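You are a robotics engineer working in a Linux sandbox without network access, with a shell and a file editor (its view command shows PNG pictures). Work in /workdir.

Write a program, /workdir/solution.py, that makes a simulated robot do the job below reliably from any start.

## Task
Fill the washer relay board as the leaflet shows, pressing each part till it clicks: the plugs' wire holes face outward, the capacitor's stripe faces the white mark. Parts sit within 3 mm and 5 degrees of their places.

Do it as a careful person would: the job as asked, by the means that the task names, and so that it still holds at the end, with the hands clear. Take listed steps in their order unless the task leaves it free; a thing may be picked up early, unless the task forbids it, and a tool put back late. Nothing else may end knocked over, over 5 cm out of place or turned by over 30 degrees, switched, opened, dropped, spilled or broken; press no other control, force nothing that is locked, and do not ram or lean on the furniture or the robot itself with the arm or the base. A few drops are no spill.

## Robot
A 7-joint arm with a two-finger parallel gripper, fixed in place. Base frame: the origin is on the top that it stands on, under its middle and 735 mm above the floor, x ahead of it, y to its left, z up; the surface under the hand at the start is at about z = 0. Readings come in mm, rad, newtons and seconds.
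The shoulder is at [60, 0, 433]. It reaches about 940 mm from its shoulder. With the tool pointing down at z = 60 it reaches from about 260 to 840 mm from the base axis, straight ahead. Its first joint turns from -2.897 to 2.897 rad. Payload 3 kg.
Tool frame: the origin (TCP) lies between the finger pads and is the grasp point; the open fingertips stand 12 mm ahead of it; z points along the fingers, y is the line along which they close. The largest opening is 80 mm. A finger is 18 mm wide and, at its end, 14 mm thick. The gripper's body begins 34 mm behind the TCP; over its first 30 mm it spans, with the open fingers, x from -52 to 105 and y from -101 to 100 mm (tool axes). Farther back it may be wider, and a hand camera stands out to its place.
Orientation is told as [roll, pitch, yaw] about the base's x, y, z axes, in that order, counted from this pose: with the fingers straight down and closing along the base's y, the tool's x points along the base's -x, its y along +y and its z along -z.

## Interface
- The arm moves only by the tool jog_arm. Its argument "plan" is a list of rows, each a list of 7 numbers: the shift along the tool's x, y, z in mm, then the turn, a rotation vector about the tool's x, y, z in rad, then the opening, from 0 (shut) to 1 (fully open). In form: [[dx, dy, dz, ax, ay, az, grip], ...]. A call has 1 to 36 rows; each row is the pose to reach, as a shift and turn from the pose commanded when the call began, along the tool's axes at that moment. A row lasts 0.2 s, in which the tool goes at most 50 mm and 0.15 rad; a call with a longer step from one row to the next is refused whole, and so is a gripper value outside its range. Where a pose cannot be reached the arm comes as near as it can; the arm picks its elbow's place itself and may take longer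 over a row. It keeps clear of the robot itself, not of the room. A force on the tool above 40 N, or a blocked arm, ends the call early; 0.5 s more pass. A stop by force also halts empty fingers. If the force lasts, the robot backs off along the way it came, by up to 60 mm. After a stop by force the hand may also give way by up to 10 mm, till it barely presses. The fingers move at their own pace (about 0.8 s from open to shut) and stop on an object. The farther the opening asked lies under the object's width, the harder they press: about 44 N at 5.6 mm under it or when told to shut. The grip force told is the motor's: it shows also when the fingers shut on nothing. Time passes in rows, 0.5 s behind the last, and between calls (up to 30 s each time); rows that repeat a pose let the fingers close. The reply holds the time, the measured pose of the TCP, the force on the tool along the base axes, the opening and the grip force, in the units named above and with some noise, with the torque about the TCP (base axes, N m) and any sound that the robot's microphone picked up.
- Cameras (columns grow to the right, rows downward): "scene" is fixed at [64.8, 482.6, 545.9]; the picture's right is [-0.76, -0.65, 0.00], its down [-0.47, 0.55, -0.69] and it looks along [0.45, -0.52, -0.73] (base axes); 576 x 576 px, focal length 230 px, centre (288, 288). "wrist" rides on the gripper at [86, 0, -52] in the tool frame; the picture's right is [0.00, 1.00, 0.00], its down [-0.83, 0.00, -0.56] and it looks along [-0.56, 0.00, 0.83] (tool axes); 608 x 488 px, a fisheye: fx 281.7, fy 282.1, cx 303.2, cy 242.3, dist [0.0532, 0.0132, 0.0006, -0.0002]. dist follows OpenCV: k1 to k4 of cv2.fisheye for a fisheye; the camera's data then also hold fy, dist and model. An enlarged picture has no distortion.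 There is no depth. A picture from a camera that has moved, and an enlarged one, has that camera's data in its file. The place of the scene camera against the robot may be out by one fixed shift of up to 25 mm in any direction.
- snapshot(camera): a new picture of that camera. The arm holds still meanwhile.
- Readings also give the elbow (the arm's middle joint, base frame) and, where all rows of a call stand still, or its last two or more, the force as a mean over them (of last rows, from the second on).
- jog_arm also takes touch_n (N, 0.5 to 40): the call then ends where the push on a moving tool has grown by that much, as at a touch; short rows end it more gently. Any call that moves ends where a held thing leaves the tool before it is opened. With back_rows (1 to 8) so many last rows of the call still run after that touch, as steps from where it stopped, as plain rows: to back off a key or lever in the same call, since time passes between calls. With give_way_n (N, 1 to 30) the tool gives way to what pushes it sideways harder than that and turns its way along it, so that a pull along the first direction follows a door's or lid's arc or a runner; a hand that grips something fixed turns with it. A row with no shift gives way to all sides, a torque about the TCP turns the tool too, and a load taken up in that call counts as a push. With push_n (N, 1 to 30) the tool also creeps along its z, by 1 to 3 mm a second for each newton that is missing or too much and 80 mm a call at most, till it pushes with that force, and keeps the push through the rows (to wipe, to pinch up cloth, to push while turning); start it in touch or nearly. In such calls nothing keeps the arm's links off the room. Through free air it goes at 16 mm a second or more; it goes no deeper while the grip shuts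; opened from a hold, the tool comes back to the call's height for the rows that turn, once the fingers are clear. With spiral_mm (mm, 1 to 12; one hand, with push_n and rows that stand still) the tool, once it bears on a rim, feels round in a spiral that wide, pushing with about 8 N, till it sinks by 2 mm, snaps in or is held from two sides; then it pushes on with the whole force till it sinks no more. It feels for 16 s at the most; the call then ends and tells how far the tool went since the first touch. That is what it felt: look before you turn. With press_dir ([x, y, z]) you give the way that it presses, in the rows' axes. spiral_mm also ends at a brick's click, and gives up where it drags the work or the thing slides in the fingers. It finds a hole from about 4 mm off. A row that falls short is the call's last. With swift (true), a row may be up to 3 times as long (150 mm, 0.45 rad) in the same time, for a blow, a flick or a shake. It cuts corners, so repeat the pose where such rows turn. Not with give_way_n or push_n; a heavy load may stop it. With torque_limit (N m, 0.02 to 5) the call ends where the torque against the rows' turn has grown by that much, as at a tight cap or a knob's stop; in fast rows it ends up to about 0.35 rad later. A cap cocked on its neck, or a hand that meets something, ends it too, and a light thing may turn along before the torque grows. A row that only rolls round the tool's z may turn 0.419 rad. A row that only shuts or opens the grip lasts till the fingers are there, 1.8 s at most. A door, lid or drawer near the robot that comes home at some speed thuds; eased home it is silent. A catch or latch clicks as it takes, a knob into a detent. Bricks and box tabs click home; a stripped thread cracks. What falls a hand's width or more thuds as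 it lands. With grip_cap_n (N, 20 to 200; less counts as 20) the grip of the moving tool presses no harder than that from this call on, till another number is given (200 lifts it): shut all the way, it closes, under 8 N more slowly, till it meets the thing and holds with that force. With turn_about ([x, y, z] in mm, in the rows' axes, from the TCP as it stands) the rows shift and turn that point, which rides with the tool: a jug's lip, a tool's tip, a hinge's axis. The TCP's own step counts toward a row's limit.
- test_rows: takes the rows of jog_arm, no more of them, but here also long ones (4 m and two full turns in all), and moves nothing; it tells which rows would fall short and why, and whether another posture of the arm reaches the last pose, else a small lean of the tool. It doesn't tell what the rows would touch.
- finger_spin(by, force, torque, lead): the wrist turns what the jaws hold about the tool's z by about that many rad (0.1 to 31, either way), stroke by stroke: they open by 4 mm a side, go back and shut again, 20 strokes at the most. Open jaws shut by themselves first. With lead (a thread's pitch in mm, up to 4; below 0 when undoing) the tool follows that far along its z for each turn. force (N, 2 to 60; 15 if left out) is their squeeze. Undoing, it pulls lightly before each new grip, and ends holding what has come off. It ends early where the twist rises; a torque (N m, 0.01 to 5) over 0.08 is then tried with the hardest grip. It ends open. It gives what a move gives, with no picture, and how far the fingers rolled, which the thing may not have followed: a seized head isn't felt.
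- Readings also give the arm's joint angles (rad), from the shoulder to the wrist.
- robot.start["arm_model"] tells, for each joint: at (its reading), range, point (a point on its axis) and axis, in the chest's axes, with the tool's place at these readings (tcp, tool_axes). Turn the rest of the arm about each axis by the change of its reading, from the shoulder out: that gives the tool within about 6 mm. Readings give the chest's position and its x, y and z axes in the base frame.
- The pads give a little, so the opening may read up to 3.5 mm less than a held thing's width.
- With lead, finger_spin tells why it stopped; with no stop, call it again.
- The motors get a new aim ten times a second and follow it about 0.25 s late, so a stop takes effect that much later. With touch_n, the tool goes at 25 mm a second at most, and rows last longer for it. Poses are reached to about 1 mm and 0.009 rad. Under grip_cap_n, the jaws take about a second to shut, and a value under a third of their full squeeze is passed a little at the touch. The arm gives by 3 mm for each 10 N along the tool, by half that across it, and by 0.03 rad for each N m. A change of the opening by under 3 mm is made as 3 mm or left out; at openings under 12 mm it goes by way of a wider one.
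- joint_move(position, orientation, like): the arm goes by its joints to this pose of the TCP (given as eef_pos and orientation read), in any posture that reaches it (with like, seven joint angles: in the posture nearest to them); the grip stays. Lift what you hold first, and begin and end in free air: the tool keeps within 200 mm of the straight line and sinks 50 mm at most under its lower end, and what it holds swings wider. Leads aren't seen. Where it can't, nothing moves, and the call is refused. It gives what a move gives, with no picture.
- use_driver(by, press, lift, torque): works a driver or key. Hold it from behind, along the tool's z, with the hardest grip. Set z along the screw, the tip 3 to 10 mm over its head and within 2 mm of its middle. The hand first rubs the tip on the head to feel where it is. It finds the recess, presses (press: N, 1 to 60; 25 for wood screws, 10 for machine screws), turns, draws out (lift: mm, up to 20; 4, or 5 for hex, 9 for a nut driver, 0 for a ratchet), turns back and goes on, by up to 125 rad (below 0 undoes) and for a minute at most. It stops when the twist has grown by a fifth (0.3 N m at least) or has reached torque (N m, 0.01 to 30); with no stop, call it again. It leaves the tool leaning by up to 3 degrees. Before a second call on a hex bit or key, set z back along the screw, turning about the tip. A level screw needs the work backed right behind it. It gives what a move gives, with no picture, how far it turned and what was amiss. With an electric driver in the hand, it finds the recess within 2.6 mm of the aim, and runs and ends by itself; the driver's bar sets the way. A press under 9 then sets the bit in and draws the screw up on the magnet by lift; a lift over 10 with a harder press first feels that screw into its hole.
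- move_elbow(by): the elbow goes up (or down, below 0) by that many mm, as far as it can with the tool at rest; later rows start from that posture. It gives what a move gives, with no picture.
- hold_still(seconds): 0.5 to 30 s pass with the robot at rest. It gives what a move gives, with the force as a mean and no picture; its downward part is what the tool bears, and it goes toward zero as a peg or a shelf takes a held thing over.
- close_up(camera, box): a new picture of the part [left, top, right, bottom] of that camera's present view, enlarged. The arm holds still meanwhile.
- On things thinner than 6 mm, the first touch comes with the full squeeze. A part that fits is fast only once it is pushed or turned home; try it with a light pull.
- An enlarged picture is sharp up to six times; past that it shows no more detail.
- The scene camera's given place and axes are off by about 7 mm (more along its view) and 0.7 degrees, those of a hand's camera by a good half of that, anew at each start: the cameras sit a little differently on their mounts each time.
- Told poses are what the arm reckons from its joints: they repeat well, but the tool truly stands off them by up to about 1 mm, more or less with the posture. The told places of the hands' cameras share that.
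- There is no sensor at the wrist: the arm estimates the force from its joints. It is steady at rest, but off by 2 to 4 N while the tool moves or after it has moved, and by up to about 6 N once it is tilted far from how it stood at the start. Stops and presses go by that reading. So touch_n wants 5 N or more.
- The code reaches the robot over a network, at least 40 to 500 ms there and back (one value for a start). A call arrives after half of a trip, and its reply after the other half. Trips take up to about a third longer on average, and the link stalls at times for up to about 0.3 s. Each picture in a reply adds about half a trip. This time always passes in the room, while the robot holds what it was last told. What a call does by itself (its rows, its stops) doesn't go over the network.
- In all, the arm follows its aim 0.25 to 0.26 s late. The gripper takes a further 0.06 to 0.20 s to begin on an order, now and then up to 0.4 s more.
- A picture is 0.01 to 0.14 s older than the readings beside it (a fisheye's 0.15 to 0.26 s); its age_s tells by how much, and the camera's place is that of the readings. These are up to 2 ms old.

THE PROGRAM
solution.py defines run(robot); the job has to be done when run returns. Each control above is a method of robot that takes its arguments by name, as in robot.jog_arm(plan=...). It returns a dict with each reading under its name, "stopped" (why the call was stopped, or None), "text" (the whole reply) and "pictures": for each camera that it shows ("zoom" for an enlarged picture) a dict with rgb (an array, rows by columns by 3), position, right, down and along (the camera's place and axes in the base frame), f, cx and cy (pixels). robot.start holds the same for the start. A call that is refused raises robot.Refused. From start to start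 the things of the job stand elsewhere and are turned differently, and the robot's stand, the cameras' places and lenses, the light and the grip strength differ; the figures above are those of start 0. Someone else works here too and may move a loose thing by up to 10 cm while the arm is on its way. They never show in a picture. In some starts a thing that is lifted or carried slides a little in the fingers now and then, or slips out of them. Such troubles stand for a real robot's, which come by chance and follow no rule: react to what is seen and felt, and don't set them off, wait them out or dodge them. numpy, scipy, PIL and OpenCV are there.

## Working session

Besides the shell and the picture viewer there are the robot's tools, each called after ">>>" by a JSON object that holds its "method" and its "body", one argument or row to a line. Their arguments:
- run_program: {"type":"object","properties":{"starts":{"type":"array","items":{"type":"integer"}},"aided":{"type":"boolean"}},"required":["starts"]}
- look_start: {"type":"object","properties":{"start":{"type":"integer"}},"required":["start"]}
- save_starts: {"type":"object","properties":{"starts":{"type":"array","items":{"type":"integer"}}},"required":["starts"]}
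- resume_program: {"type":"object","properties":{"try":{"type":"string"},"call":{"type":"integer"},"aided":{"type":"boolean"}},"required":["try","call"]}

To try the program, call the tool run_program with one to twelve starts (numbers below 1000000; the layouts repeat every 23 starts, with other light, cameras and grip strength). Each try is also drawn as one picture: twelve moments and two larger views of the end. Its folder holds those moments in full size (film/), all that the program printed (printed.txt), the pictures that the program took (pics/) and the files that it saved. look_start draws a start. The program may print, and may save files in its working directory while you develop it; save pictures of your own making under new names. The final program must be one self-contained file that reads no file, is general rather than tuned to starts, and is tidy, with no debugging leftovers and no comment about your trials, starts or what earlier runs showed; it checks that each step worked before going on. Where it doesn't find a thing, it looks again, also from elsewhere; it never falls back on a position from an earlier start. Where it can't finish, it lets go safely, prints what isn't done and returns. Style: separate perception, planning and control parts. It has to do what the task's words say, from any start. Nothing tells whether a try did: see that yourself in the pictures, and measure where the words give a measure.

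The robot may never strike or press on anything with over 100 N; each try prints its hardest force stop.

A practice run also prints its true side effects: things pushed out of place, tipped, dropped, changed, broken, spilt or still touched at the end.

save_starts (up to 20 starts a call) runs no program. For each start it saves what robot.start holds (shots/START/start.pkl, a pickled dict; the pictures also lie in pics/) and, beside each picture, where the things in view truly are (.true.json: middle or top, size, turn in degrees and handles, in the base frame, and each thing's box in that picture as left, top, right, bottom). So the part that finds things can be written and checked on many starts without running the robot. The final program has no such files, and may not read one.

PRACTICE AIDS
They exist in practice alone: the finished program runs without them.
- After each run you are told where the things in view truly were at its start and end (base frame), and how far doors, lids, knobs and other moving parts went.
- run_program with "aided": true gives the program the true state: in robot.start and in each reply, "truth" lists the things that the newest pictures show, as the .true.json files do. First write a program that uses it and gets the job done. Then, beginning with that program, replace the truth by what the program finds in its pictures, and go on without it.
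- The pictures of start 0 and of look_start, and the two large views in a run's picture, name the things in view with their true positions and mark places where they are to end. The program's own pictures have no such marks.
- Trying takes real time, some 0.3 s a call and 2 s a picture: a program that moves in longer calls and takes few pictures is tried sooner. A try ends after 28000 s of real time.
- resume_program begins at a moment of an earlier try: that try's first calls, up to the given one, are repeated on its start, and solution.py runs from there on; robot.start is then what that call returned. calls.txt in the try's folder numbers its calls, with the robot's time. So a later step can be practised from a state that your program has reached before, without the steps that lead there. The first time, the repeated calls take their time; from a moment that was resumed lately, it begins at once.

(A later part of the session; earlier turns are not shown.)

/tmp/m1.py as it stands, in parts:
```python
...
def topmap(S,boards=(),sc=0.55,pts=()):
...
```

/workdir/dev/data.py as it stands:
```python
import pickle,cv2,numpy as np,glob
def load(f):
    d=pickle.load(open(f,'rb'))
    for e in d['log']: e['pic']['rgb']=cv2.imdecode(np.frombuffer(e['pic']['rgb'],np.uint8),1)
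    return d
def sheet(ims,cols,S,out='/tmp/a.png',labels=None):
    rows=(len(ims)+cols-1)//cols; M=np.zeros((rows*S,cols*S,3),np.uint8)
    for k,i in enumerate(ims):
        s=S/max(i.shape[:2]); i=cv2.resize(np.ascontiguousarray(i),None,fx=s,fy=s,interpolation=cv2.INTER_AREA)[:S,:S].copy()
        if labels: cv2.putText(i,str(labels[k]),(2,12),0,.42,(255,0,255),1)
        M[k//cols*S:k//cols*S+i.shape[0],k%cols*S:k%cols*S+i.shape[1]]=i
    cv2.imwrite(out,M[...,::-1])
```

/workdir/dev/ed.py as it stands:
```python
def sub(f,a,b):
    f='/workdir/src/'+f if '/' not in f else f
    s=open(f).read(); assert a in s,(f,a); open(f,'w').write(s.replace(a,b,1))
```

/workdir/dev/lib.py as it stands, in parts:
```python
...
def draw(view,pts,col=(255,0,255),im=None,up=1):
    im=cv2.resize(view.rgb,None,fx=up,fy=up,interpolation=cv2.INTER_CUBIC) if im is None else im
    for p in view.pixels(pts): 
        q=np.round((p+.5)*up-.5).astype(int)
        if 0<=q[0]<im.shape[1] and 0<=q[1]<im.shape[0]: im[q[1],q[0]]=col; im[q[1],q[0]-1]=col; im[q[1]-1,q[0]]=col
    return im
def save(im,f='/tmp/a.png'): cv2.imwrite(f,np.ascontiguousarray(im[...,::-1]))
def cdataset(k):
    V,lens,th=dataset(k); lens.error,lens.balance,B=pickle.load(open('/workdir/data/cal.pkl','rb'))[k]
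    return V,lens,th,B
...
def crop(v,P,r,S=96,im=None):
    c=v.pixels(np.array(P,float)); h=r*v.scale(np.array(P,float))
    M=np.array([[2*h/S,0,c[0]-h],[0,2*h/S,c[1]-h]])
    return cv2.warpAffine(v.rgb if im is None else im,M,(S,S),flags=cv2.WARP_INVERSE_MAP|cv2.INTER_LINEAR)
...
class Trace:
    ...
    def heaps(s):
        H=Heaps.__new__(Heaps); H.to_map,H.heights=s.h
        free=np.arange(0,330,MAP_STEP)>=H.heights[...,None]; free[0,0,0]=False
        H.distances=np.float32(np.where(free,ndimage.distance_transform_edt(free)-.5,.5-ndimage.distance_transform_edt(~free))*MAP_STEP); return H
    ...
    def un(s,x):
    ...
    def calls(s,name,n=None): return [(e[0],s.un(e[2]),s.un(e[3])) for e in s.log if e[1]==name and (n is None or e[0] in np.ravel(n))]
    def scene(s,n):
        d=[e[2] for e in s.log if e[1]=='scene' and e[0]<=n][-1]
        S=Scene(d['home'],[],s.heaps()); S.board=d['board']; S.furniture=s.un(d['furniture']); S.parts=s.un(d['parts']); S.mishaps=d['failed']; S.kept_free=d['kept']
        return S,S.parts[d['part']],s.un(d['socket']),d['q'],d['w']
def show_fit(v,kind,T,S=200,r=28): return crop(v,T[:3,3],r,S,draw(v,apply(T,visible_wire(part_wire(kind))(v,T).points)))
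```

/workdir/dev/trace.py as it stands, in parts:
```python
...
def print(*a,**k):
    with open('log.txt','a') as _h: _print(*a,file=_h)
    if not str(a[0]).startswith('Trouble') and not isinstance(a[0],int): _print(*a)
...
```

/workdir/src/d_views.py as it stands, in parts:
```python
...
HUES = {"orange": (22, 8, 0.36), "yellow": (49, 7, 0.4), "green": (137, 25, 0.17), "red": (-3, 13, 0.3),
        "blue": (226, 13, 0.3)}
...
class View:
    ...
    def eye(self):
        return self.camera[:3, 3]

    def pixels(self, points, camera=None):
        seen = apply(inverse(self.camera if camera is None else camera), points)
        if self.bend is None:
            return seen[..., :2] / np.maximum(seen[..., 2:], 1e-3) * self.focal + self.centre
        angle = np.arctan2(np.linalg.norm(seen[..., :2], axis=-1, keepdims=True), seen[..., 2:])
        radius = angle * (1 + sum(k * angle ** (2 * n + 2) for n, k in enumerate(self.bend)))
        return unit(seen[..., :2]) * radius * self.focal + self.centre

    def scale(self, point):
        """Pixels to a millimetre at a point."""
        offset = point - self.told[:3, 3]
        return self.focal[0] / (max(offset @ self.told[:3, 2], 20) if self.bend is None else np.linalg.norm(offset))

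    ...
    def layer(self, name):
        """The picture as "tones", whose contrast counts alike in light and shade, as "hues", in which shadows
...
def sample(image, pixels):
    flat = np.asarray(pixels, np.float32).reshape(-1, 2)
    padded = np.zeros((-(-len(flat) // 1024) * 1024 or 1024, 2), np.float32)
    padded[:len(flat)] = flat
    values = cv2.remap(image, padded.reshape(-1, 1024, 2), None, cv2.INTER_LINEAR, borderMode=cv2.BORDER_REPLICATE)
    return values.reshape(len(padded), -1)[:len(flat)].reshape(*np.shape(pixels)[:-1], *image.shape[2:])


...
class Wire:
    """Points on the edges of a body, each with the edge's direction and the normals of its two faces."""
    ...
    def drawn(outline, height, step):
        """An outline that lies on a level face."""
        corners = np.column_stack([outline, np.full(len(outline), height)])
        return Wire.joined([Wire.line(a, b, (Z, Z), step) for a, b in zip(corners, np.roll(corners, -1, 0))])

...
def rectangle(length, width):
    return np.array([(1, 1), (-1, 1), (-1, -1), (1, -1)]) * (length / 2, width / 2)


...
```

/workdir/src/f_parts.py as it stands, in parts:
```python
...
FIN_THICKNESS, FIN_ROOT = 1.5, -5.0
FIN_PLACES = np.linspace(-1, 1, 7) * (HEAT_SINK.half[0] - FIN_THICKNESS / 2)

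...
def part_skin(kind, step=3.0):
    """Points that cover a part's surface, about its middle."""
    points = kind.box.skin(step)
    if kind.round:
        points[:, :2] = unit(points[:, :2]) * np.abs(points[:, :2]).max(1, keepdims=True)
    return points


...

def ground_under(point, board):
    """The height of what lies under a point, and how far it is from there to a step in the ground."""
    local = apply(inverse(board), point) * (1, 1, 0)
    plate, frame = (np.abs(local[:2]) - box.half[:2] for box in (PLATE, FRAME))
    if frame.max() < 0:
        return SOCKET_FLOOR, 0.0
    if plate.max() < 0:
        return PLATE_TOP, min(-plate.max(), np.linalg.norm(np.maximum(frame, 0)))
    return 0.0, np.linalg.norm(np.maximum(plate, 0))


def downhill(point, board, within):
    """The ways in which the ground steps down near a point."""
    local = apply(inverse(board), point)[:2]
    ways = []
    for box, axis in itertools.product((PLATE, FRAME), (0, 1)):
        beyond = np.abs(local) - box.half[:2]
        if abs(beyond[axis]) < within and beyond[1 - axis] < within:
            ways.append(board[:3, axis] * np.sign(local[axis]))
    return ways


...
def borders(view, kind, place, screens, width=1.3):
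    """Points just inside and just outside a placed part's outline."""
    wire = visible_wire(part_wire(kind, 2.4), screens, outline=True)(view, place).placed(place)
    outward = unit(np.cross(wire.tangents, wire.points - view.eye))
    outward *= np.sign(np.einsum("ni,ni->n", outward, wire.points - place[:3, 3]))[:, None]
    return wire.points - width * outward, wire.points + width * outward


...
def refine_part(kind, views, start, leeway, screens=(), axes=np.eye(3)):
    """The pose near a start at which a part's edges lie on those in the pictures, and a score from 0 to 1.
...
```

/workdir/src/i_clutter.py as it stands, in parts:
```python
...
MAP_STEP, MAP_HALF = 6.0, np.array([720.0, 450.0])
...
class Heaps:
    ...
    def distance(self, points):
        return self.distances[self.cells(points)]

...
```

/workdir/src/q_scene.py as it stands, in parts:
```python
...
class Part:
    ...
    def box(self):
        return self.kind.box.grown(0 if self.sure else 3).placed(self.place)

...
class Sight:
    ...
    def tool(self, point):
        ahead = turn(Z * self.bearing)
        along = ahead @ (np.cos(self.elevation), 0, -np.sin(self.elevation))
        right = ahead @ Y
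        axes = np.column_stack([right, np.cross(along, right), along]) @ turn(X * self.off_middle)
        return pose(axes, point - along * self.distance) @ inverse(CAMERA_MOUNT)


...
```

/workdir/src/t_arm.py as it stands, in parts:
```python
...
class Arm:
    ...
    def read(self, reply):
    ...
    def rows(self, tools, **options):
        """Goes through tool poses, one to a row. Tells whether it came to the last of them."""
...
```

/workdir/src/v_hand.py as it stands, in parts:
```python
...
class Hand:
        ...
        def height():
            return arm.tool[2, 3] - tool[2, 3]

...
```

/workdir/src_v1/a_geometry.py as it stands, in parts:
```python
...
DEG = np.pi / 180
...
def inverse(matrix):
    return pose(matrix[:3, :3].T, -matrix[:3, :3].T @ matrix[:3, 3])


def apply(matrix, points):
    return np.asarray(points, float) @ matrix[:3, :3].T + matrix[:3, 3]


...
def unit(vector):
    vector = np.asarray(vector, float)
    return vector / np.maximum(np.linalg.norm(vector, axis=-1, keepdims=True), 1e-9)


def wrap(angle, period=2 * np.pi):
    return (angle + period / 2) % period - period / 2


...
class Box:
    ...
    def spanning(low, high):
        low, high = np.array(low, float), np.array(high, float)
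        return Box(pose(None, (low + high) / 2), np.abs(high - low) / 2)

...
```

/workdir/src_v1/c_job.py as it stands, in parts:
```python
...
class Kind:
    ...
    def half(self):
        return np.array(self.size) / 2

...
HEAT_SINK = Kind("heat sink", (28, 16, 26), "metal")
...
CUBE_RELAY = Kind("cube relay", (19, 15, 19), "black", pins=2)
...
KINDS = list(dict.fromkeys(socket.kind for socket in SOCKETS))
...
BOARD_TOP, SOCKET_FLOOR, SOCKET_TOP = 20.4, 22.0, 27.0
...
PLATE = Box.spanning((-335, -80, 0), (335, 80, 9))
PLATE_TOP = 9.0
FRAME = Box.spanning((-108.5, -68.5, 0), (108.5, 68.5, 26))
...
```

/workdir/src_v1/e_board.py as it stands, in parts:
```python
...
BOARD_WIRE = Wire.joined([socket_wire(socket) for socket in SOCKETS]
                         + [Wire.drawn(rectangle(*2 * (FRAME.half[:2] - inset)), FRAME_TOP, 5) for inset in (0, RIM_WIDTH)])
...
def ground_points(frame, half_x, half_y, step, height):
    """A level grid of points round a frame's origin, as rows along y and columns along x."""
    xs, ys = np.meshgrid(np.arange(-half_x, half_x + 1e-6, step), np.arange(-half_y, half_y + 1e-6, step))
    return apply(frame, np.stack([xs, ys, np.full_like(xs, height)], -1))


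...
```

View /workdir/runs/018_start161/film.png

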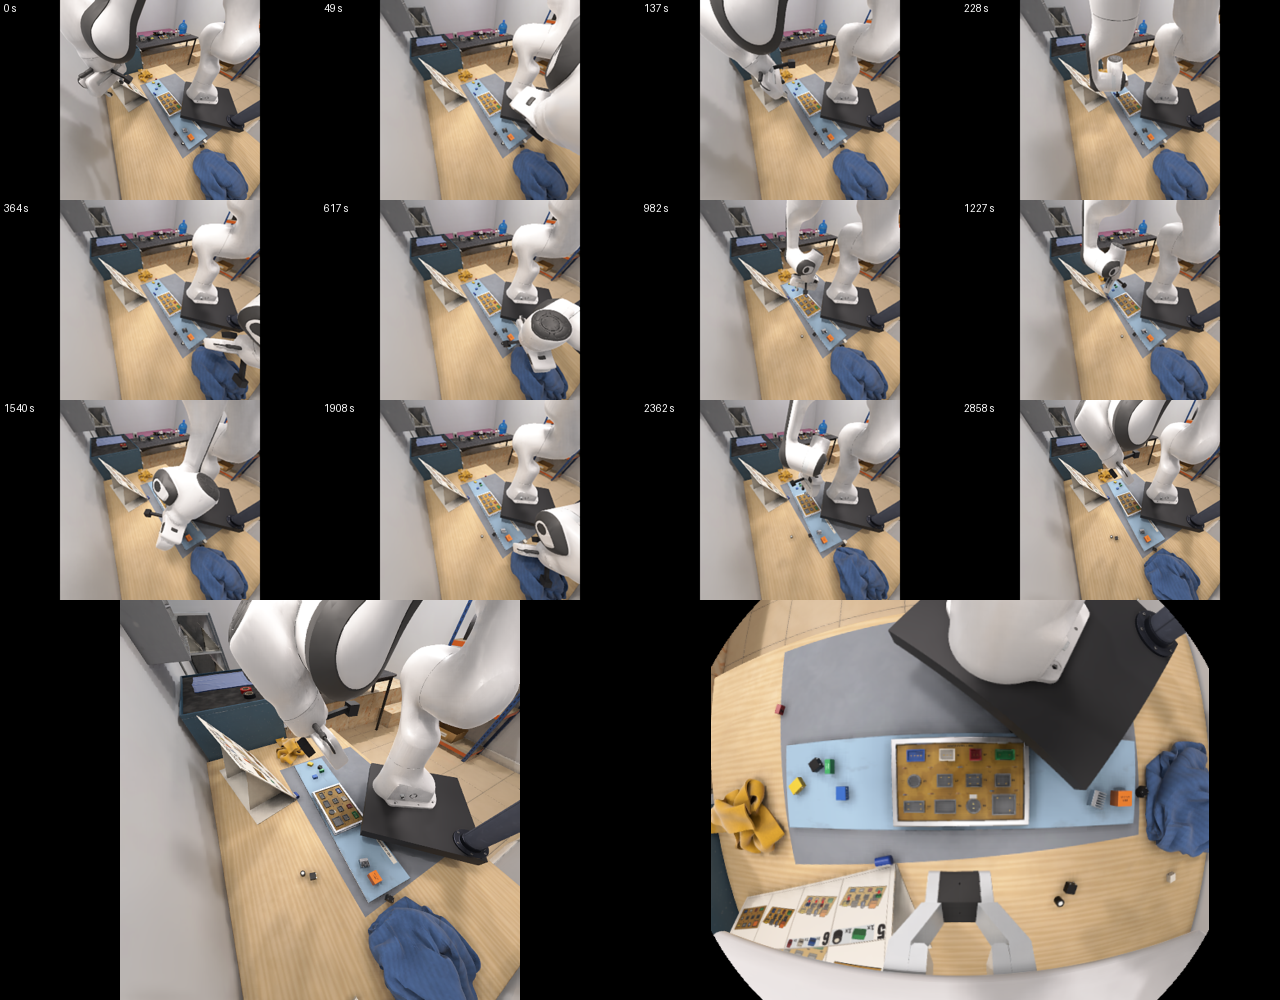

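```bash
cd /workdir && ls runs/018_start161/pics | head -5; ls runs/018_start161/pics | wc -l; for r in runs/016* runs/017* runs/018*; do echo $r $(ls $r/pics | wc -l) $(ls $r | tr '\n' ' '); done; du -sh runs; df -h . | tail -1; grep -E "read_part|scan" runs/018_start161/log.txt | head -75 | cut -c1-190
```

```text
000_scene.json
000_scene.png
000_wrist.json
000_wrist.png
005_wrist.json
526
runs/016_start120 394 calls.txt film film.png pics printed.txt solution.py trace.pkl
runs/016_start133 314 calls.txt film film.png pics printed.txt solution.py trace.pkl
runs/017_start138 244 calls.txt film film.png pics printed.txt solution.py trace.pkl
runs/017_start139 158 calls.txt film film.png pics printed.txt solution.py trace.pkl
runs/017_start140 196 calls.txt film film.png pics printed.txt solution.py trace.pkl
runs/017_start141 260 calls.txt film film.png pics printed.txt solution.py trace.pkl
runs/017_start159 230 calls.txt film film.png pics printed.txt solution.py trace.pkl
runs/017_start160 196 calls.txt film film.png pics printed.txt solution.py trace.pkl
runs/018_start161 526 calls.txt film film.png log.txt pics printed.txt solution.py trace.pkl
runs/018_start162 646 calls.txt film film.png log.txt pics printed.txt solution.py trace.pkl
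runs/018_start164 434 calls.txt film film.png log.txt pics printed.txt solution.py trace.pkl
runs/018_start165 358 calls.txt film film.png log.txt pics printed.txt solution.py trace.pkl
runs/018_start168 300 calls.txt film film.png log.txt pics printed.txt solution.py trace.pkl
runs/018_start171 232 calls.txt film film.png log.txt pics printed.txt solution.py trace.pkl
runs/018_start174 300 calls.txt film film.png log.txt pics printed.txt solution.py trace.pkl
runs/018_start177 308 calls.txt film film.png log.txt pics printed.txt solution.py trace.pkl
runs/018_start181 302 calls.txt film film.png log.txt pics printed.txt solution.py trace.pkl
runs/018_start182 360 calls.txt film film.png log.txt pics printed.txt solution.py trace.pkl
2.4G	runs
/dev/vda        252G  4.5G   77G   6% /
46 scan heat s:0.88(99 272) cube r:0.64(97 275) buzzer:0.60(88 269) white :0.64(95 275) transf:0.82(62 306) cube r:0.65(155 307) white :0.75(156 307) cube r:0.82(-10 331) buzzer:0.56(-8 332)
61 scan heat s:0.88(99 272) cube r:0.64(97 275) buzzer:0.60(88 269) white :0.64(95 275) transf:0.82(62 306) cube r:0.65(155 307) white :0.75(156 307) cube r:0.82(-10 331) buzzer:0.56(-8 332)
64 read_part heater relay v[64] 0.86 (456.2 -132.6 15.6) tilt 90 yaw 170.7 | true heater re d(-0.8 -1.6 -0.4) tilt 90 yaw -10.0 [3s]
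67 read_part heater relay v[64, 67] 0.85 SURE (456.3 -132.6 15.6) tilt 90 yaw 170.7 | true heater re d(-0.7 -1.6 -0.4) tilt 90 yaw -10.0 [3s]
70 read_part cube relay v[70] 0.83 (398.8 -125.5 16.6) tilt 90 yaw 77.8 | true cube rela d(0.8 -0.5 -0.4) tilt 90 yaw 77.0 
76 read_part cube relay v[70, 76] 0.85 SURE (398.7 -125.7 16.4) tilt 90 yaw -102.3 | true cube rela d(0.7 -0.7 -0.6) tilt 90 yaw 77.0 
79 read_part fuse carrier v[79] 0.80 (380.5 -100.9 19.0) tilt 0 yaw -135.1 | true fuse carr d(0.5 -0.9 1.0) tilt 0 yaw 45.0 
83 read_part fuse carrier v[79, 83] 0.87 SURE (380.4 -100.8 18.9) tilt 0 yaw -135.0 | true fuse carr d(0.4 -0.8 0.9) tilt 0 yaw 45.0 
87 read_part blue plug v[87] 0.91 (397.9 -51.9 15.5) tilt 90 yaw -136.1 | true blue term d(-0.1 0.1 -0.5) tilt 90 yaw -136.0 
90 read_part blue plug v[87, 90] 0.87 SURE (398.2 -51.8 15.5) tilt 90 yaw -136.0 | true blue term d(0.2 0.2 -0.5) tilt 90 yaw -136.0 [4s]
93 read_part capacitor v[93] 0.88 (391.4 16.1 7.6) tilt 94 yaw 54.5 | true can capac d(-1.6 -1.9 -10.4) tilt 90 yaw 61.0 
96 read_part capacitor v[93, 96] 0.79 SURE (393.2 18.6 18.6) tilt 90 yaw 54.6 | true can capac d(0.2 0.6 0.6) tilt 90 yaw 61.0 [10s]
100 read_part red plug v[100] 0.81 (451.4 -208.9 7.5) tilt 90 yaw -79.8 | true red termi d(0.4 -0.9 0.5) tilt 90 yaw -64.0 
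106 read_part red plug v[100, 106] 0.88 SURE (451.2 -208.7 6.1) tilt 90 yaw 100.0 | true red termi d(0.2 -0.7 -0.9) tilt 90 yaw -64.0 
113 read_part cube relay v[113] 0.53 (23.8 204.7 20.4) tilt 103 yaw -72.0 | true heat sink d(-74.2 -67.3 3.4) tilt 90 yaw -152.0 
116 read_part cube relay 0.39 [33s]
116 read_part cube relay 0.37 
121 read_part heat sink v[121] 0.75 (99.1 272.0 17.0) tilt 90 yaw -151.7 | true heat sink d(1.1 -0.0 0.0) tilt 90 yaw -152.0 [5s]
127 read_part heat sink v[121, 127] 0.79 SURE (99.0 272.1 17.0) tilt 90 yaw -151.5 | true heat sink d(1.0 0.1 -0.0) tilt 90 yaw -152.0 [14s]
131 read_part transformer v[131] 0.89 (61.5 306.2 23.1) tilt 0 yaw -44.4 | true small tra d(-0.5 0.2 1.1) tilt 0 yaw -45.0 
135 read_part transformer v[131, 135] 0.89 SURE (61.8 306.0 22.9) tilt 0 yaw -44.5 | true small tra d(-0.2 -0.0 0.9) tilt 0 yaw -45.0 
141 read_part cube relay v[141] 0.72 (-9.0 331.7 10.9) tilt 180 yaw 25.9 | true cube rela d(1.0 -0.3 -0.1) tilt 180 yaw -154.0 
147 read_part cube relay v[141, 147] 0.53 (-11.4 332.8 7.7) tilt 167 yaw -152.5 | true cube rela d(-1.4 0.8 -3.3) tilt 180 yaw -154.0 [16s]
151 read_part cube relay v[141, 147, 151] 0.55 SURE (-10.6 332.5 11.1) tilt 168 yaw 27.7 | true cube rela d(-0.6 0.5 0.1) tilt 180 yaw -154.0 [9s]
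157 read_part white plug v[157] 0.87 (-27.8 298.0 7.5) tilt 90 yaw -136.9 | true white ter d(1.2 0.0 0.5) tilt 90 yaw -137.0 
161 read_part white plug v[157, 161] 0.78 (-27.8 298.2 6.7) tilt 90 yaw -136.9 | true white ter d(1.2 0.2 -0.3) tilt 90 yaw -137.0 [3s]
166 read_part white plug v[157, 161, 166] 0.46 (-27.9 298.4 6.7) tilt 90 yaw -48.7 | true white ter d(1.1 0.4 -0.3) tilt 90 yaw -137.0 [14s]
166 read_part white plug 0.32 
169 read_part white plug v[157, 161, 166, 169] 0.56 SURE (-28.2 298.4 6.3) tilt 90 yaw -136.5 | true white ter d(0.8 0.4 -0.7) tilt 90 yaw -137.0 [33s]
173 read_part buzzer v[173] 0.64 (101.8 347.4 8.1) tilt 93 yaw 138.2 | true round buz d(0.8 -2.6 0.1) tilt 0 yaw -19.0 
178 read_part buzzer v[173, 178] 0.63 SURE (101.5 349.5 7.7) tilt 0 yaw 4.3 | true round buz d(0.5 -0.5 -0.3) tilt 0 yaw -19.0 
182 read_part cube relay v[182] 0.76 (-41.5 281.4 10.5) tilt 83 yaw 2.9 | true white ter d(-12.5 -16.6 3.5) tilt 90 yaw -137.0 
186 read_part cube relay v[182, 186] 0.66 (-40.3 281.7 3.5) tilt 86 yaw -23.3 | true white ter d(-11.3 -16.3 -3.5) tilt 90 yaw -137.0 
190 read_part cube relay v[182, 186, 190] 0.54 (-38.6 284.4 5.2) tilt 90 yaw -45.4 | true white ter d(-9.6 -13.6 -1.8) tilt 90 yaw -137.0 [11s]
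196 read_part cube relay v[182, 186, 190, 196] 0.49 (-41.8 287.0 4.0) tilt 89 yaw 132.8 | true white ter d(-12.8 -11.0 -3.0) tilt 90 yaw -137.0 [11s]
200 read_part cube relay v[182, 186, 190, 196, 200] 0.52 (-41.0 284.8 6.3) tilt 93 yaw 141.9 | true white ter d(-12.0 -13.2 -0.7) tilt 90 yaw -137.0 [10s]
217 read_part cube relay v[217] 0.61 (-9.8 333.9 11.7) tilt 180 yaw -61.7 | true cube rela d(0.2 1.9 0.7) tilt 180 yaw -154.0 
223 read_part cube relay v[217, 223] 0.58 (-7.3 333.0 11.5) tilt 180 yaw 25.5 | true cube rela d(2.7 1.0 0.5) tilt 180 yaw -154.0 
226 read_part cube relay v[217, 223, 226] 0.48 SURE (2.3 326.5 22.8) tilt 37 yaw -74.9 | true cube rela d(12.3 -5.5 11.8) tilt 180 yaw -154.0 [8s]
248 read_part buzzer v[248] 0.80 (232.7 346.4 8.0) tilt 0 yaw -3.9 | true cube rela d(79.7 40.4 0.0) tilt 90 yaw 158.0 
254 read_part buzzer v[248, 254] 0.80 SURE (233.0 346.1 8.0) tilt 0 yaw -3.6 | true cube rela d(80.0 40.1 -0.0) tilt 90 yaw 158.0 
270 read_part cube relay v[270] 0.57 (-7.3 332.4 11.3) tilt 90 yaw 40.0 | true cube rela d(2.7 0.4 0.3) tilt 180 yaw -154.0 
275 read_part cube relay v[270, 275] 0.73 SURE (-10.0 332.0 8.7) tilt 180 yaw 27.0 | true cube rela d(0.0 -0.0 -2.3) tilt 180 yaw -154.0 
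278 read_part white plug v[278] 0.87 (-27.0 297.7 7.4) tilt 90 yaw -136.6 | true white ter d(2.0 -0.3 0.4) tilt 90 yaw -137.0 
284 read_part white plug v[278, 284] 0.58 (-27.8 297.4 6.0) tilt 90 yaw -46.9 | true white ter d(1.2 -0.6 -1.0) tilt 90 yaw -137.0 [4s]
287 read_part white plug v[278, 284, 287] 0.58 SURE (-28.2 298.1 6.5) tilt 90 yaw -46.9 | true white ter d(0.8 0.1 -0.5) tilt 90 yaw -137.0 [4s]
293 read_part cube relay v[293] 0.68 (-40.0 277.7 7.2) tilt 85 yaw 45.9 | true white ter d(-11.0 -20.3 0.2) tilt 90 yaw -137.0 
299 read_part cube relay v[293, 299] 0.42 (-40.8 279.2 12.7) tilt 13 yaw 44.2 | true white ter d(-11.8 -18.8 5.7) tilt 90 yaw -137.0 [9s]
299 read_part cube relay v[299] 0.40 (-40.8 287.1 7.0) tilt 84 yaw 130.7 | true white ter d(-11.8 -10.9 0.0) tilt 90 yaw -137.0 
305 read_part cube relay v[293, 299, 305] 0.54 (-38.1 282.7 6.2) tilt 92 yaw -46.5 | true white ter d(-9.1 -15.3 -0.8) tilt 90 yaw -137.0 [10s]
308 read_part cube relay v[293, 299, 305, 308] 0.49 SURE (-35.6 279.7 3.9) tilt 90 yaw 144.3 | true white ter d(-6.6 -18.3 -3.1) tilt 90 yaw -137.0 [14s]
314 read_part red plug v[314] 0.82 (451.0 -208.7 6.5) tilt 90 yaw -80.7 | true red termi d(-0.0 -0.7 -0.5) tilt 90 yaw -64.0 
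317 read_part red plug v[314, 317] 0.87 SURE (451.1 -208.5 6.5) tilt 90 yaw 48.2 | true red termi d(0.1 -0.5 -0.5) tilt 90 yaw -64.0 
333 read_part capacitor 0.20 
339 read_part capacitor 0.22 [15s]
339 read_part capacitor 0.16 
354 scan capaci:0.69(285 21) capaci:0.55(307 107) capaci:0.73(289 20) capaci:0.77(437 69) capaci:0.56(316 49) capaci:0.72(289 20) capaci:0.63(274 137)
360 read_part capacitor v[360] 0.75 (436.9 69.1 8.9) tilt 90 yaw 52.2 | true can capac d(43.9 51.1 -9.1) tilt 90 yaw 61.0 
365 read_part capacitor v[360, 365] 0.78 SURE (436.9 69.3 8.9) tilt 90 yaw 52.3 | true can capac d(43.9 51.3 -9.1) tilt 90 yaw 61.0 [4s]
374 read_part capacitor v[374] 0.78 (437.4 69.0 9.4) tilt 90 yaw 53.3 | true can capac d(44.4 51.0 -8.6) tilt 90 yaw 61.0 
379 read_part capacitor v[374, 379] 0.78 SURE (437.2 69.0 8.7) tilt 90 yaw 53.0 | true can capac d(44.2 51.0 -9.3) tilt 90 yaw 61.0 
388 read_part capacitor v[388] 0.77 (437.3 69.1 9.2) tilt 90 yaw 53.6 | true can capac d(44.3 51.1 -8.8) tilt 90 yaw 61.0 
393 read_part capacitor v[388, 393] 0.79 SURE (437.2 69.1 9.0) tilt 90 yaw 53.3 | true can capac d(44.2 51.1 -9.0) tilt 90 yaw 61.0 
402 read_part capacitor v[402] 0.79 (437.2 69.1 9.4) tilt 90 yaw 53.5 | true can capac d(44.2 51.1 -8.6) tilt 90 yaw 61.0 
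407 read_part capacitor v[402, 407] 0.80 SURE (437.1 69.1 9.2) tilt 90 yaw 53.5 | true can capac d(44.1 51.1 -8.8) tilt 90 yaw 61.0 
416 read_part capacitor v[416] 0.77 (437.3 68.9 9.2) tilt 90 yaw 53.4 | true can capac d(44.3 50.9 -8.8) tilt 90 yaw 61.0 
421 read_part capacitor v[416, 421] 0.79 SURE (437.2 69.0 8.9) tilt 90 yaw 53.5 | true can capac d(44.2 51.0 -9.1) tilt 90 yaw 61.0 
430 read_part capacitor v[430] 0.75 (436.9 69.1 9.0) tilt 90 yaw 52.1 | true can capac d(43.9 51.1 -9.0) tilt 90 yaw 61.0 
435 read_part capacitor v[430, 435] 0.82 SURE (437.1 69.1 9.1) tilt 88 yaw 53.0 | true can capac d(44.1 51.1 -8.9) tilt 90 yaw 61.0 
444 read_part capacitor v[444] 0.78 (437.3 69.1 9.1) tilt 90 yaw 53.5 | true can capac d(44.3 51.1 -8.9) tilt 90 yaw 61.0 
449 read_part capacitor v[444, 449] 0.80 SURE (437.2 69.1 8.9) tilt 90 yaw 52.8 | true can capac d(44.2 51.1 -9.1) tilt 90 yaw 61.0 [4s]
458 read_part capacitor v[458] 0.78 (437.4 69.0 9.2) tilt 90 yaw 53.5 | true can capac d(44.4 51.0 -8.8) tilt 90 yaw 61.0 
463 read_part capacitor v[458, 463] 0.78 SURE (437.3 69.1 8.7) tilt 90 yaw 53.1 | true can capac d(44.3 51.1 -9.3) tilt 90 yaw 61.0 
472 read_part capacitor v[472] 0.77 (437.2 69.1 9.3) tilt 90 yaw 53.5 | true can capac d(44.2 51.1 -8.7) tilt 90 yaw 61.0 
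477 read_part capacitor v[472, 477] 0.79 SURE (437.1 69.1 9.0) tilt 90 yaw 53.4 | true can capac d(44.1 51.1 -9.0) tilt 90 yaw 61.0 [4s]
```

```bash
cd /workdir && export OMP_NUM_THREADS=1 OPENBLAS_NUM_THREADS=1 && cat > /tmp/v1.py <<'E'
exec(open('/workdir/dev/lib.py').read())
T=Trace('018_start161'); rows=[]
for n in (166,200,151,226):
    _,a,r=T.calls('read_part',n)[0]; k,vs=a[0],a[1]
    row=[show_fit(v,k,r[0],200,30) for v in vs]; row+=[np.zeros((200,200,3),np.uint8)]*(5-len(row)); rows.append(row)
for n,a,r in T.calls('locate'):
    if n<62 and a[0] is CUBE_RELAY and np.linalg.norm(r[0][:2,3]-(155,307))<10: rows[0][4]=show_fit(a[1][0],a[0],r[0],200,30); print(n,r[1])
save(np.vstack([np.hstack(r) for r in rows]))
E
python3 /tmp/v1.py
```

```text
37 0.6548076639270157
```

View /tmp/a.png

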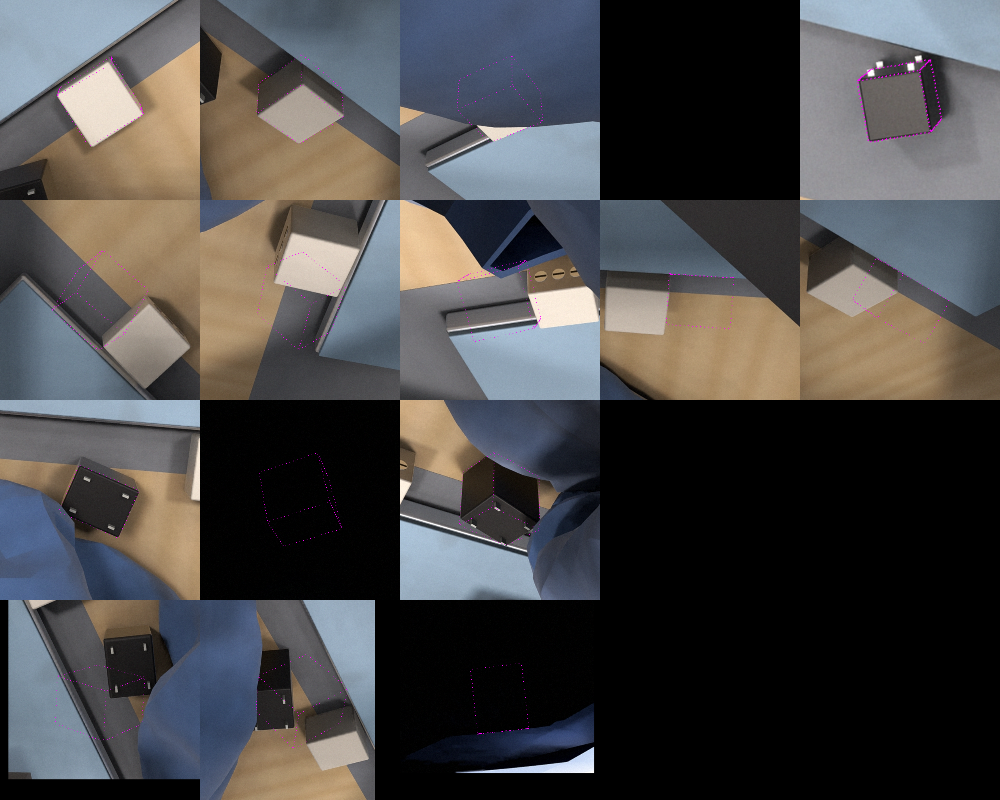

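```bash
cd /workdir && export OMP_NUM_THREADS=1 OPENBLAS_NUM_THREADS=1 && cat > /tmp/v2.py <<'E'
exec(open('/workdir/dev/m1.py').read().split("if __name__=='__main__' and len")[0])
T=Trace('018_start161'); S=T.scene(200)[0]; pts=[]
for n in (166,151,226):
    _,a,r=T.calls('read_part',n)[0]
    for v in a[1]: print(v.n,apply(inverse(S.home),v.eye).round(),S.heaps.height(v.eye).round(), 'tool',apply(inverse(S.home),v.tool[:3,3]).round()); pts.append(v.eye)
import json
for k in range(23):
    d=json.load(open(f'/workdir/shots/{k}/pics/000_scene.true.json'));d=d['things'] if isinstance(d,dict) else d
    print(k,[(t['name'],t.get('top_z')) for t in d if 'top_z' in t],end='; ')
im=topmap(S,pts=pts,sc=0.7)
w=cv2.imread(T.dir+'/film/'+sorted(os.listdir(T.dir+'/film'))[4])[...,::-1]; print(sorted(os.listdir(T.dir+'/film')))
save(np.hstack([im,cv2.resize(w,(im.shape[0],im.shape[0]))]))
E
python3 /tmp/v2.py
```

```text
157 [-316.  -59.  174.] 0.0 tool [-360.  -29.   87.]
161 [-259.   48.  127.] 0.0 tool [-329.  -21.  100.]
166 [-446.   34.  126.] 73.0 tool [-365.  -24.   99.]
141 [-320.    2.  178.] 0.0 tool [-373.   -3.   91.]
147 [-456.   70.  131.] 45.0 tool [-376.   13.  103.]
151 [-470.  -52.  127.] 24.0 tool [-380.  -11.  100.]
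217 [-371.  -36.  178.] 0.0 tool [-349.   12.   91.]
223 [-307.  111.  132.] 0.0 tool [-349.   22.  104.]
226 [-455.   72.  131.] 45.0 tool [-375.   15.  104.]
0 [('yellow towel', 76.0)]; 1 [('yellow towel', 76.0)]; 2 []; 3 []; 4 [('yellow towel', 76.0)]; 5 [('yellow towel', 76.0)]; 6 [('yellow towel', 76.0)]; 7 [('yellow towel', 76.0)]; 8 [('yellow towel', 76.0)]; 9 [('yellow towel', 76.0)]; 10 []; 11 [('yellow towel', 76.0)]; 12 []; 13 [('yellow towel', 76.0)]; 14 []; 15 [('yellow towel', 76.0)]; 16 []; 17 []; 18 []; 19 []; 20 []; 21 []; 22 []; ['00_0s.png', '01_49s.png', '02_137s.png', '03_228s.png', '04_364s.png', '05_617s.png', '06_982s.png', '07_1227s.png', '08_1540s.png', '09_1908s.png', '10_2362s.png', '11_2858s.png']
```

View /tmp/a.png

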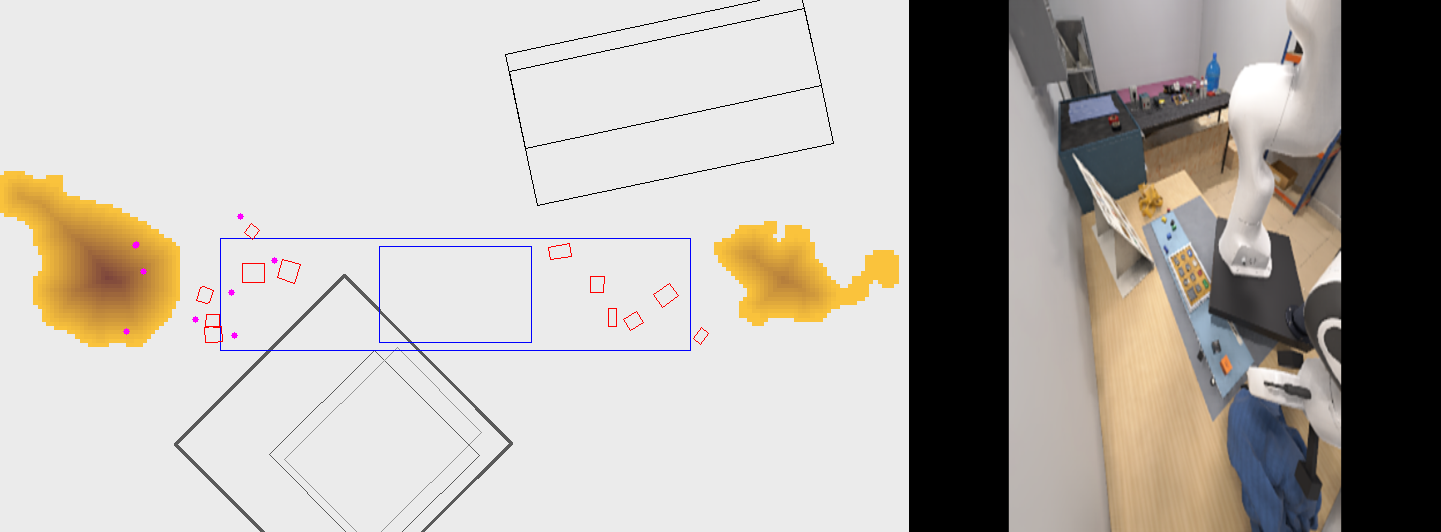

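```bash
cd /workdir && export OMP_NUM_THREADS=1 OPENBLAS_NUM_THREADS=1 && grep -rhoE '"name": "[a-z ]*(tee|shirt)[a-z ]*"[^}]{0,420}' shots/*/pics/*.true.json | head -2 | cut -c1-500; cat dev/mkheaps.py; cat > /tmp/v3.py <<'E'
exec(open('/workdir/dev/lib.py').read())
T=Trace('018_start161'); S=T.scene(200)[0]
n,a,r=T.calls('find_leaflet')[-1]; vs=a[0]; print([ (v.n,apply(inverse(S.home),v.eye).round()) for v in vs])
fs=T.calls('find_spots'); print([(n,apply(inverse(S.home),a[0].eye).round()) for n,a,r in fs][:3])
G=ground_points(S.home,*MAP_HALF,MAP_STEP,0); H=S.heaps.heights>0; e=H&~ndimage.binary_erosion(H)
ims=[crop(v,apply(S.home,(-430,0,0)),190,420,draw(v,G[e])) for v in vs[-2:]+[fs[0][1][0]]]
save(np.hstack(ims))
E
python3 /tmp/v3.py
```

```text
exec(open('/workdir/dev/lib.py').read())
for k in range(int(sys.argv[1]),23,2):
    V,lens,th,B=cdataset(k); vs=V['over']+V.get('map',[])+V['station']
    B,L,h,parts=pickle.load(open(f'/workdir/data/scene{k}.pkl','rb'))
    H=Heaps(vs,B,leaflet_boxes(L)); H.distances=H.distances.astype(np.float16)
    pickle.dump((B,L,vars(H),parts),open(f'/workdir/data/scene{k}.pkl','wb'))
[(4, array([ 73., -39., 521.])), (8, array([249., 131., 521.])), (11, array([-250.,  131.,  520.]))]
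[(34, array([-291.,  -20.,  381.])), (51, array([288., -20., 382.])), (345, array([146.,  93., 381.]))]
```

View /tmp/a.png

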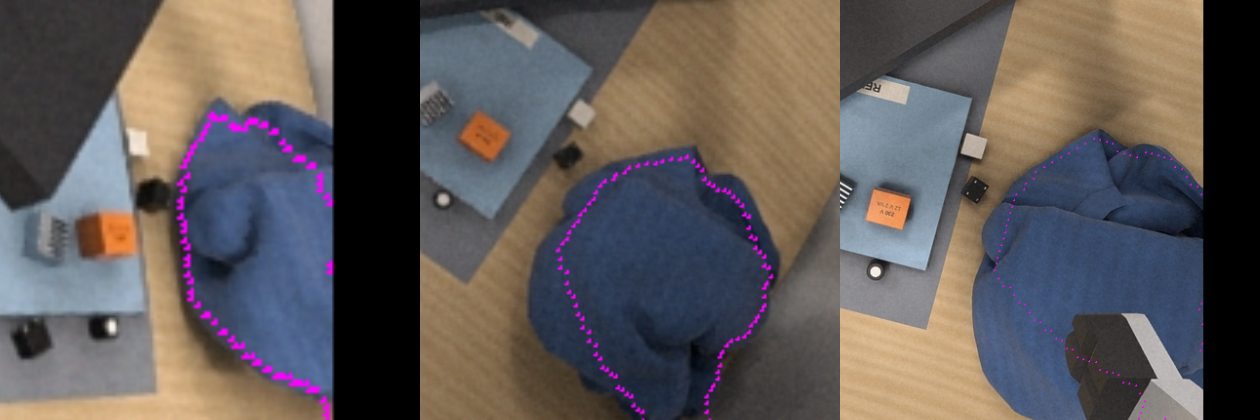

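```bash
cd /workdir
export OMP_NUM_THREADS=1 OPENBLAS_NUM_THREADS=1 && cat dev/t_locate.py dev/mkscenes.py; python3 - <<'E'
exec(open('/workdir/dev/lib.py').read())
V,lens,th,B=cdataset(4); print({k:len(v) for k,v in V.items()})
for t in V:
    if t not in('over','station','map','board'):
        for v in V[t][:4]: d=v.eye-v.P; print(t,np.linalg.norm(d).round(),np.degrees(np.arcsin(unit(d)[2])).round(),v.rgb.shape,round(v.rgb.shape[0]/v.scale(np.array(v.P))))
        break
E
```

```text
exec(open('/workdir/dev/lib.py').read())
import os; ONLY=os.environ.get('ONLY',''); mode=sys.argv[1]; ks=[int(a) for a in sys.argv[2:]] or range(23)
rng=np.random.default_rng(0); R={}
for k in ks:
    V,lens,th,B=cdataset(k); t0=time.time(); out=[]
    for t in th:
        if t['name'] not in NAMES or ONLY not in t['name']: continue
        kind=NAMES[t['name']]; P=np.array(t['centre'],float)
        vs=[v for m in (('far','near') if mode=='both' else (mode,)) for v in V.get(m+':'+t['name'],[]) if np.linalg.norm(v.P-P)<6 and v.shows(P+grid((-8,8),(-8,8),[0])).mean()>.7 and v.rgb.std()>12 and not any(Box.spanning(*b).placed(B).hides(P[None],v.eye)[0] for b in [((-600,-60,0),(-385,160,125)),((390,-80,0),(600,120,70))])]
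        if mode=='far': vs=vs[:1]
        if mode=='both': vs=vs[:2]
        if len(vs)<1+(mode=='both'): continue
        seed=P+np.r_[rng.uniform(-1,1,2)*(6 if mode=='far' else 3),0]
        T,sc=locate(kind,vs,seed,10 if mode=='far' else 6,B)
        if sc<.57 and mode=='near':
            t1=time.time(); T2,s2=locate(kind,vs,seed,7,B,effort=5); print(k,t['name'],'again',round(sc,2),round(s2,2),round(time.time()-t1)); T,sc=best_fit([(T,sc),(T2,s2)])
        tilt=np.degrees(np.arccos(abs(T[2,2]))); tt=min(t['tilt'],180-t['tilt']); e=T[:3,3]-P
        if kind is CUBE_RELAY: tilt=min((tilt,np.degrees(np.arccos(abs(T[2,0])))),key=lambda a:abs(a-tt))
        bad=np.abs(e).max()>3.3 or abs(tilt-tt)>8
        ims=[crop(v,P,26,150,draw(v,apply(T,visible_wire(part_wire(kind))(v,T).points))) for v in vs]
        out.append(dict(k=k,name=t['name'],T=T,score=sc,bad=bad,ims=ims,P=P,truth=t))
        if bad or sc<.55: print(k,t['name'],'err',e.round(1),'tilt',round(tilt),tt,'score',round(sc,2),'BAD' if bad else '')
    R[k]=out; print(k,len(out),round(time.time()-t0,1),flush=True) if k==ks[0] else 0
pickle.dump(R,open(f'/tmp/loc_{mode}.pkl','wb'))
A=[o for k in R for o in R[k]]
for n in NAMES: print(n,np.percentile([o['score'] for o in A if o['name']==n] or [0],[0,10,50,90]).round(2))
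L=[(i,f"{o['k']} {o['score']:.2f}{' BAD'*int(o['bad'])}") for o in A if o['bad'] or o['score']<.55 for i in o['ims']]
if L: sheet([l[0] for l in L],12,150,out=f'/tmp/{mode}.png',labels=[l[1] for l in L])
exec(open('/workdir/dev/lib.py').read())
R=pickle.load(open('/tmp/loc_near.pkl','rb')); out={}
for k in range(int(sys.argv[1]),23,2):
    V,lens,th,B=cdataset(k); vs=V['over']+V.get('map',[])+V['station']
    L=find_leaflet(vs,B); fb=leaflet_boxes(L); H=Heaps(vs,B,fb); parts=[]
    for t in th:
        if t['name'] not in NAMES: continue
        kind=NAMES[t['name']]; P=np.array(t['centre'],float)
        ok=lambda m:[v for v in V.get(m+':'+t['name'],[]) if np.linalg.norm(v.P-P)<6 and v.shows(P+grid((-8,8),(-8,8),[0])).mean()>.7 and v.rgb.std()>12 and not H.hides(P[None],v.eye)[0] and not any(Box.spanning(*b).placed(B).hides(P[None],v.eye)[0] for b in [((-600,-60,0),(-385,160,125))])]
        near=ok('near'); far=ok('far')[:1]; use=near if len(near)>1 else near+far
        if not use: print(k,t['name'],'unseen'); T=pose(turn(Z*t['yaw']*DEG)@turn(X*t['tilt']*DEG),P)
        else:
            T,sc=locate(kind,use,P,3,B); T,a,b=orient(kind,near+far,T); tilt=np.degrees(np.arccos(T[2,2]))
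            if abs(tilt-t['tilt'])>6 or np.abs(T[:3,3]-P).max()>2.5: print(k,t['name'],round(tilt),t['tilt'],(T[:3,3]-P).round(1),round(sc,2),len(near),len(far))
        parts.append((KINDS.index(kind),T))
    H.distances=H.distances.astype(np.float16)
    pickle.dump((B,L,vars(H),parts),open(f'/workdir/data/scene{k}.pkl','wb'))
{'wrist0': 1, 'over': 1, 'over_board': 1, 'map': 2, 'station': 2, 'wide': 2, 'far:small transformer': 1, 'far:heat sink': 1, 'far:cube relay': 3, 'far:round buzzer': 1, 'far:white terminal plug': 1, 'far:can capacitor': 1, 'far:heater relay': 1, 'far:fuse carrier': 1, 'far:red terminal plug': 1, 'far:blue terminal plug': 1, 'board': 4, 'near:small transformer': 2, 'near:can capacitor': 2, 'near:heat sink': 2, 'near:heater relay': 2, 'near:cube relay': 5, 'near:round buzzer': 1, 'near:fuse carrier': 2, 'near:red terminal plug': 2, 'near:white terminal plug': 2, 'near:blue terminal plug': 2}Traceback (most recent call last):
  File "<stdin>", line 5, in <module>
TypeError: unsupported operand type(s) for -: 'float' and 'NoneType'
```

```bash
cd /workdir && export OMP_NUM_THREADS=1 OPENBLAS_NUM_THREADS=1 && cat dev/ed.py && cp -r src /tmp/src_018 && python3 - <<'E'
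exec(open('dev/ed.py').read())
sub('src/f_parts.py','''def downhill(point, board, within):''','''def unrest(kind, place, board, others):
    """By how much a placed part hovers off what would have to bear it, or is sunk into something."""
    skin = apply(place, part_skin(kind))
    local, edges = apply(inverse(board), skin), apply(inverse(place) @ board, FIXTURE_EDGES)
    if kind.round:
        edges = np.outer(np.linalg.norm(edges[:, :2], axis=1), X) + edges * Z
    floor = min(local[:, 2].min(), *(box.distance(local).min() for box in FLOORS))
    prop = min([Box(np.eye(4), kind.half).distance(edges).min()] + [box.distance(skin).min() for box in others])
    return max(abs(min(floor, prop)), prop if lean_of(kind, place) > 6 * DEG else 0)


def downhill(point, board, within):''')
sub('src/f_parts.py','''def ground_under(point, board):''','''def lean_of(kind, place):
    """How far a part is tipped from resting on a face."""
    if kind.round:
        return abs(wrap(np.arccos(np.clip(place[2, 2], -1, 1)), np.pi / 2))
    return np.arccos(min(np.abs(place[2, :3]).max(), 1))


def ground_under(point, board):''')
sub('src/f_parts.py','''FIN_PLACES = ''','''FLOORS = [Box.spanning((*-box.half[:2], -60), (*box.half[:2], top)) for box, top in ((PLATE, PLATE_TOP), (FRAME, BOARD_TOP))]
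FIXTURE_EDGES = np.concatenate([BOARD_WIRE.points, Wire.drawn(rectangle(*2 * PLATE.half[:2]), PLATE_TOP, 3).points])
FIN_PLACES = ''')
E
cat > dev/t_feat.py <<'E'
exec(open('/workdir/dev/lib.py').read())
def feats(kind,vs,T,B,screens):
    per=[refine_part(kind,[v],T,(.5,.5,.5,.004,.004,.01),screens)[1] for v in vs]
    ins=[];outs=[]
    for v in vs:
        a,b=borders(v,kind,T,screens,1.5)
        if len(a)<8 or kind is HEAT_SINK: ins.append(np.nan); outs.append(np.nan); continue
        ins.append(sample(v.layer(kind.colour),v.pixels(a)).mean()); outs.append(sample(v.layer(kind.colour),v.pixels(b)).mean())
    return per,ins,outs,unrest(kind,T,B,screens)
if __name__=='__main__' and 't_feat' in sys.argv[0]:
  out=[]
  for r in sorted(glob.glob('/workdir/runs/01[678]_*'))[int(sys.argv[1])::2]:
    try: T=Trace(r); C=[e for e in T.log if e[1]=='read_part']
    except Exception as e: print(r,e); continue
    seen=[]
    for e in C:
        kind=KINDS[e[2][0][1]]; P=e[3][0][:3,3]; sc=e[3][1]; nv=len(e[2][1])
        if sc<.45 or nv<2 or any(k is kind and n==nv and np.linalg.norm(p-P)<2 and abs(s-sc)<.05 for k,p,s,n in seen): continue
        seen.append((kind,P,sc,nv))
        if kind.colour in HUES and sc>.72 and ground_under(P,e[2][3])[0]<20: continue
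        a=T.un(e[2]); res=T.un(e[3]); vs=a[1][-3:]
        out.append(dict(run=r[-3:],n=e[0],kind=kind.name,score=sc,sure=res[2],f=feats(kind,vs,res[0],a[3],a[4]),ims=[show_fit(v,kind,res[0],110,24) for v in vs]))
  pickle.dump(out,open(f'/tmp/feat{sys.argv[1]}.pkl','wb'))
E
time (python3 dev/t_feat.py 0 & python3 dev/t_feat.py 1; wait); python3 - <<'E'
import pickle,numpy as np
A=pickle.load(open('/tmp/feat0.pkl','rb'))+pickle.load(open('/tmp/feat1.pkl','rb'))
print(len(A), np.histogram([a['score'] for a in A],np.arange(.45,1,.05))[0])
E
```

```text
def sub(f,a,b):
    f='/workdir/src/'+f if '/' not in f else f
    s=open(f).read(); assert a in s,(f,a); open(f,'w').write(s.replace(a,b,1))
326 [27 22 18 15 13 22 39 93 70  7]
real	0m15.665s
user	0m27.351s
sys	0m0.732s
```

```bash
cd /workdir && export OMP_NUM_THREADS=1 OPENBLAS_NUM_THREADS=1 && cat > /tmp/v4.py <<'E'
import pickle,numpy as np,cv2,sys
A=pickle.load(open('/tmp/feat0.pkl','rb'))+pickle.load(open('/tmp/feat1.pkl','rb'))
A=sorted([a for a in A if float(sys.argv[1])<a['score']<=float(sys.argv[2])],key=lambda a:-a['score']); print(len(A))
T=[]
for a in A:
    im=np.zeros((140,336,3),np.uint8)
    for i,x in enumerate(a['ims']): im[:110,110*i:110*i+110]=x
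    per,ins,outs,u=a['f']
    f=lambda v:' '.join('--' if np.isnan(x) else f'{100*x:.0f}' for x in v)
    cv2.putText(im,f"{a['run']}:{a['n']} {a['kind'][:8]} {a['score']:.2f} un {u:.1f}",(2,122),0,.42,(255,255,255),1)
    cv2.putText(im,f"per {f(per)} in {f(ins)} out {f(outs)}",(2,136),0,.42,(255,255,0),1); T.append(im)
T+=[T[0]*0]*(-len(T)%5)
cv2.imwrite('/tmp/a.png',np.vstack([np.hstack(T[i:i+5]) for i in range(0,len(T),5)])[...,::-1])
E
python3 /tmp/v4.py .55 .70
```

```text
46
```

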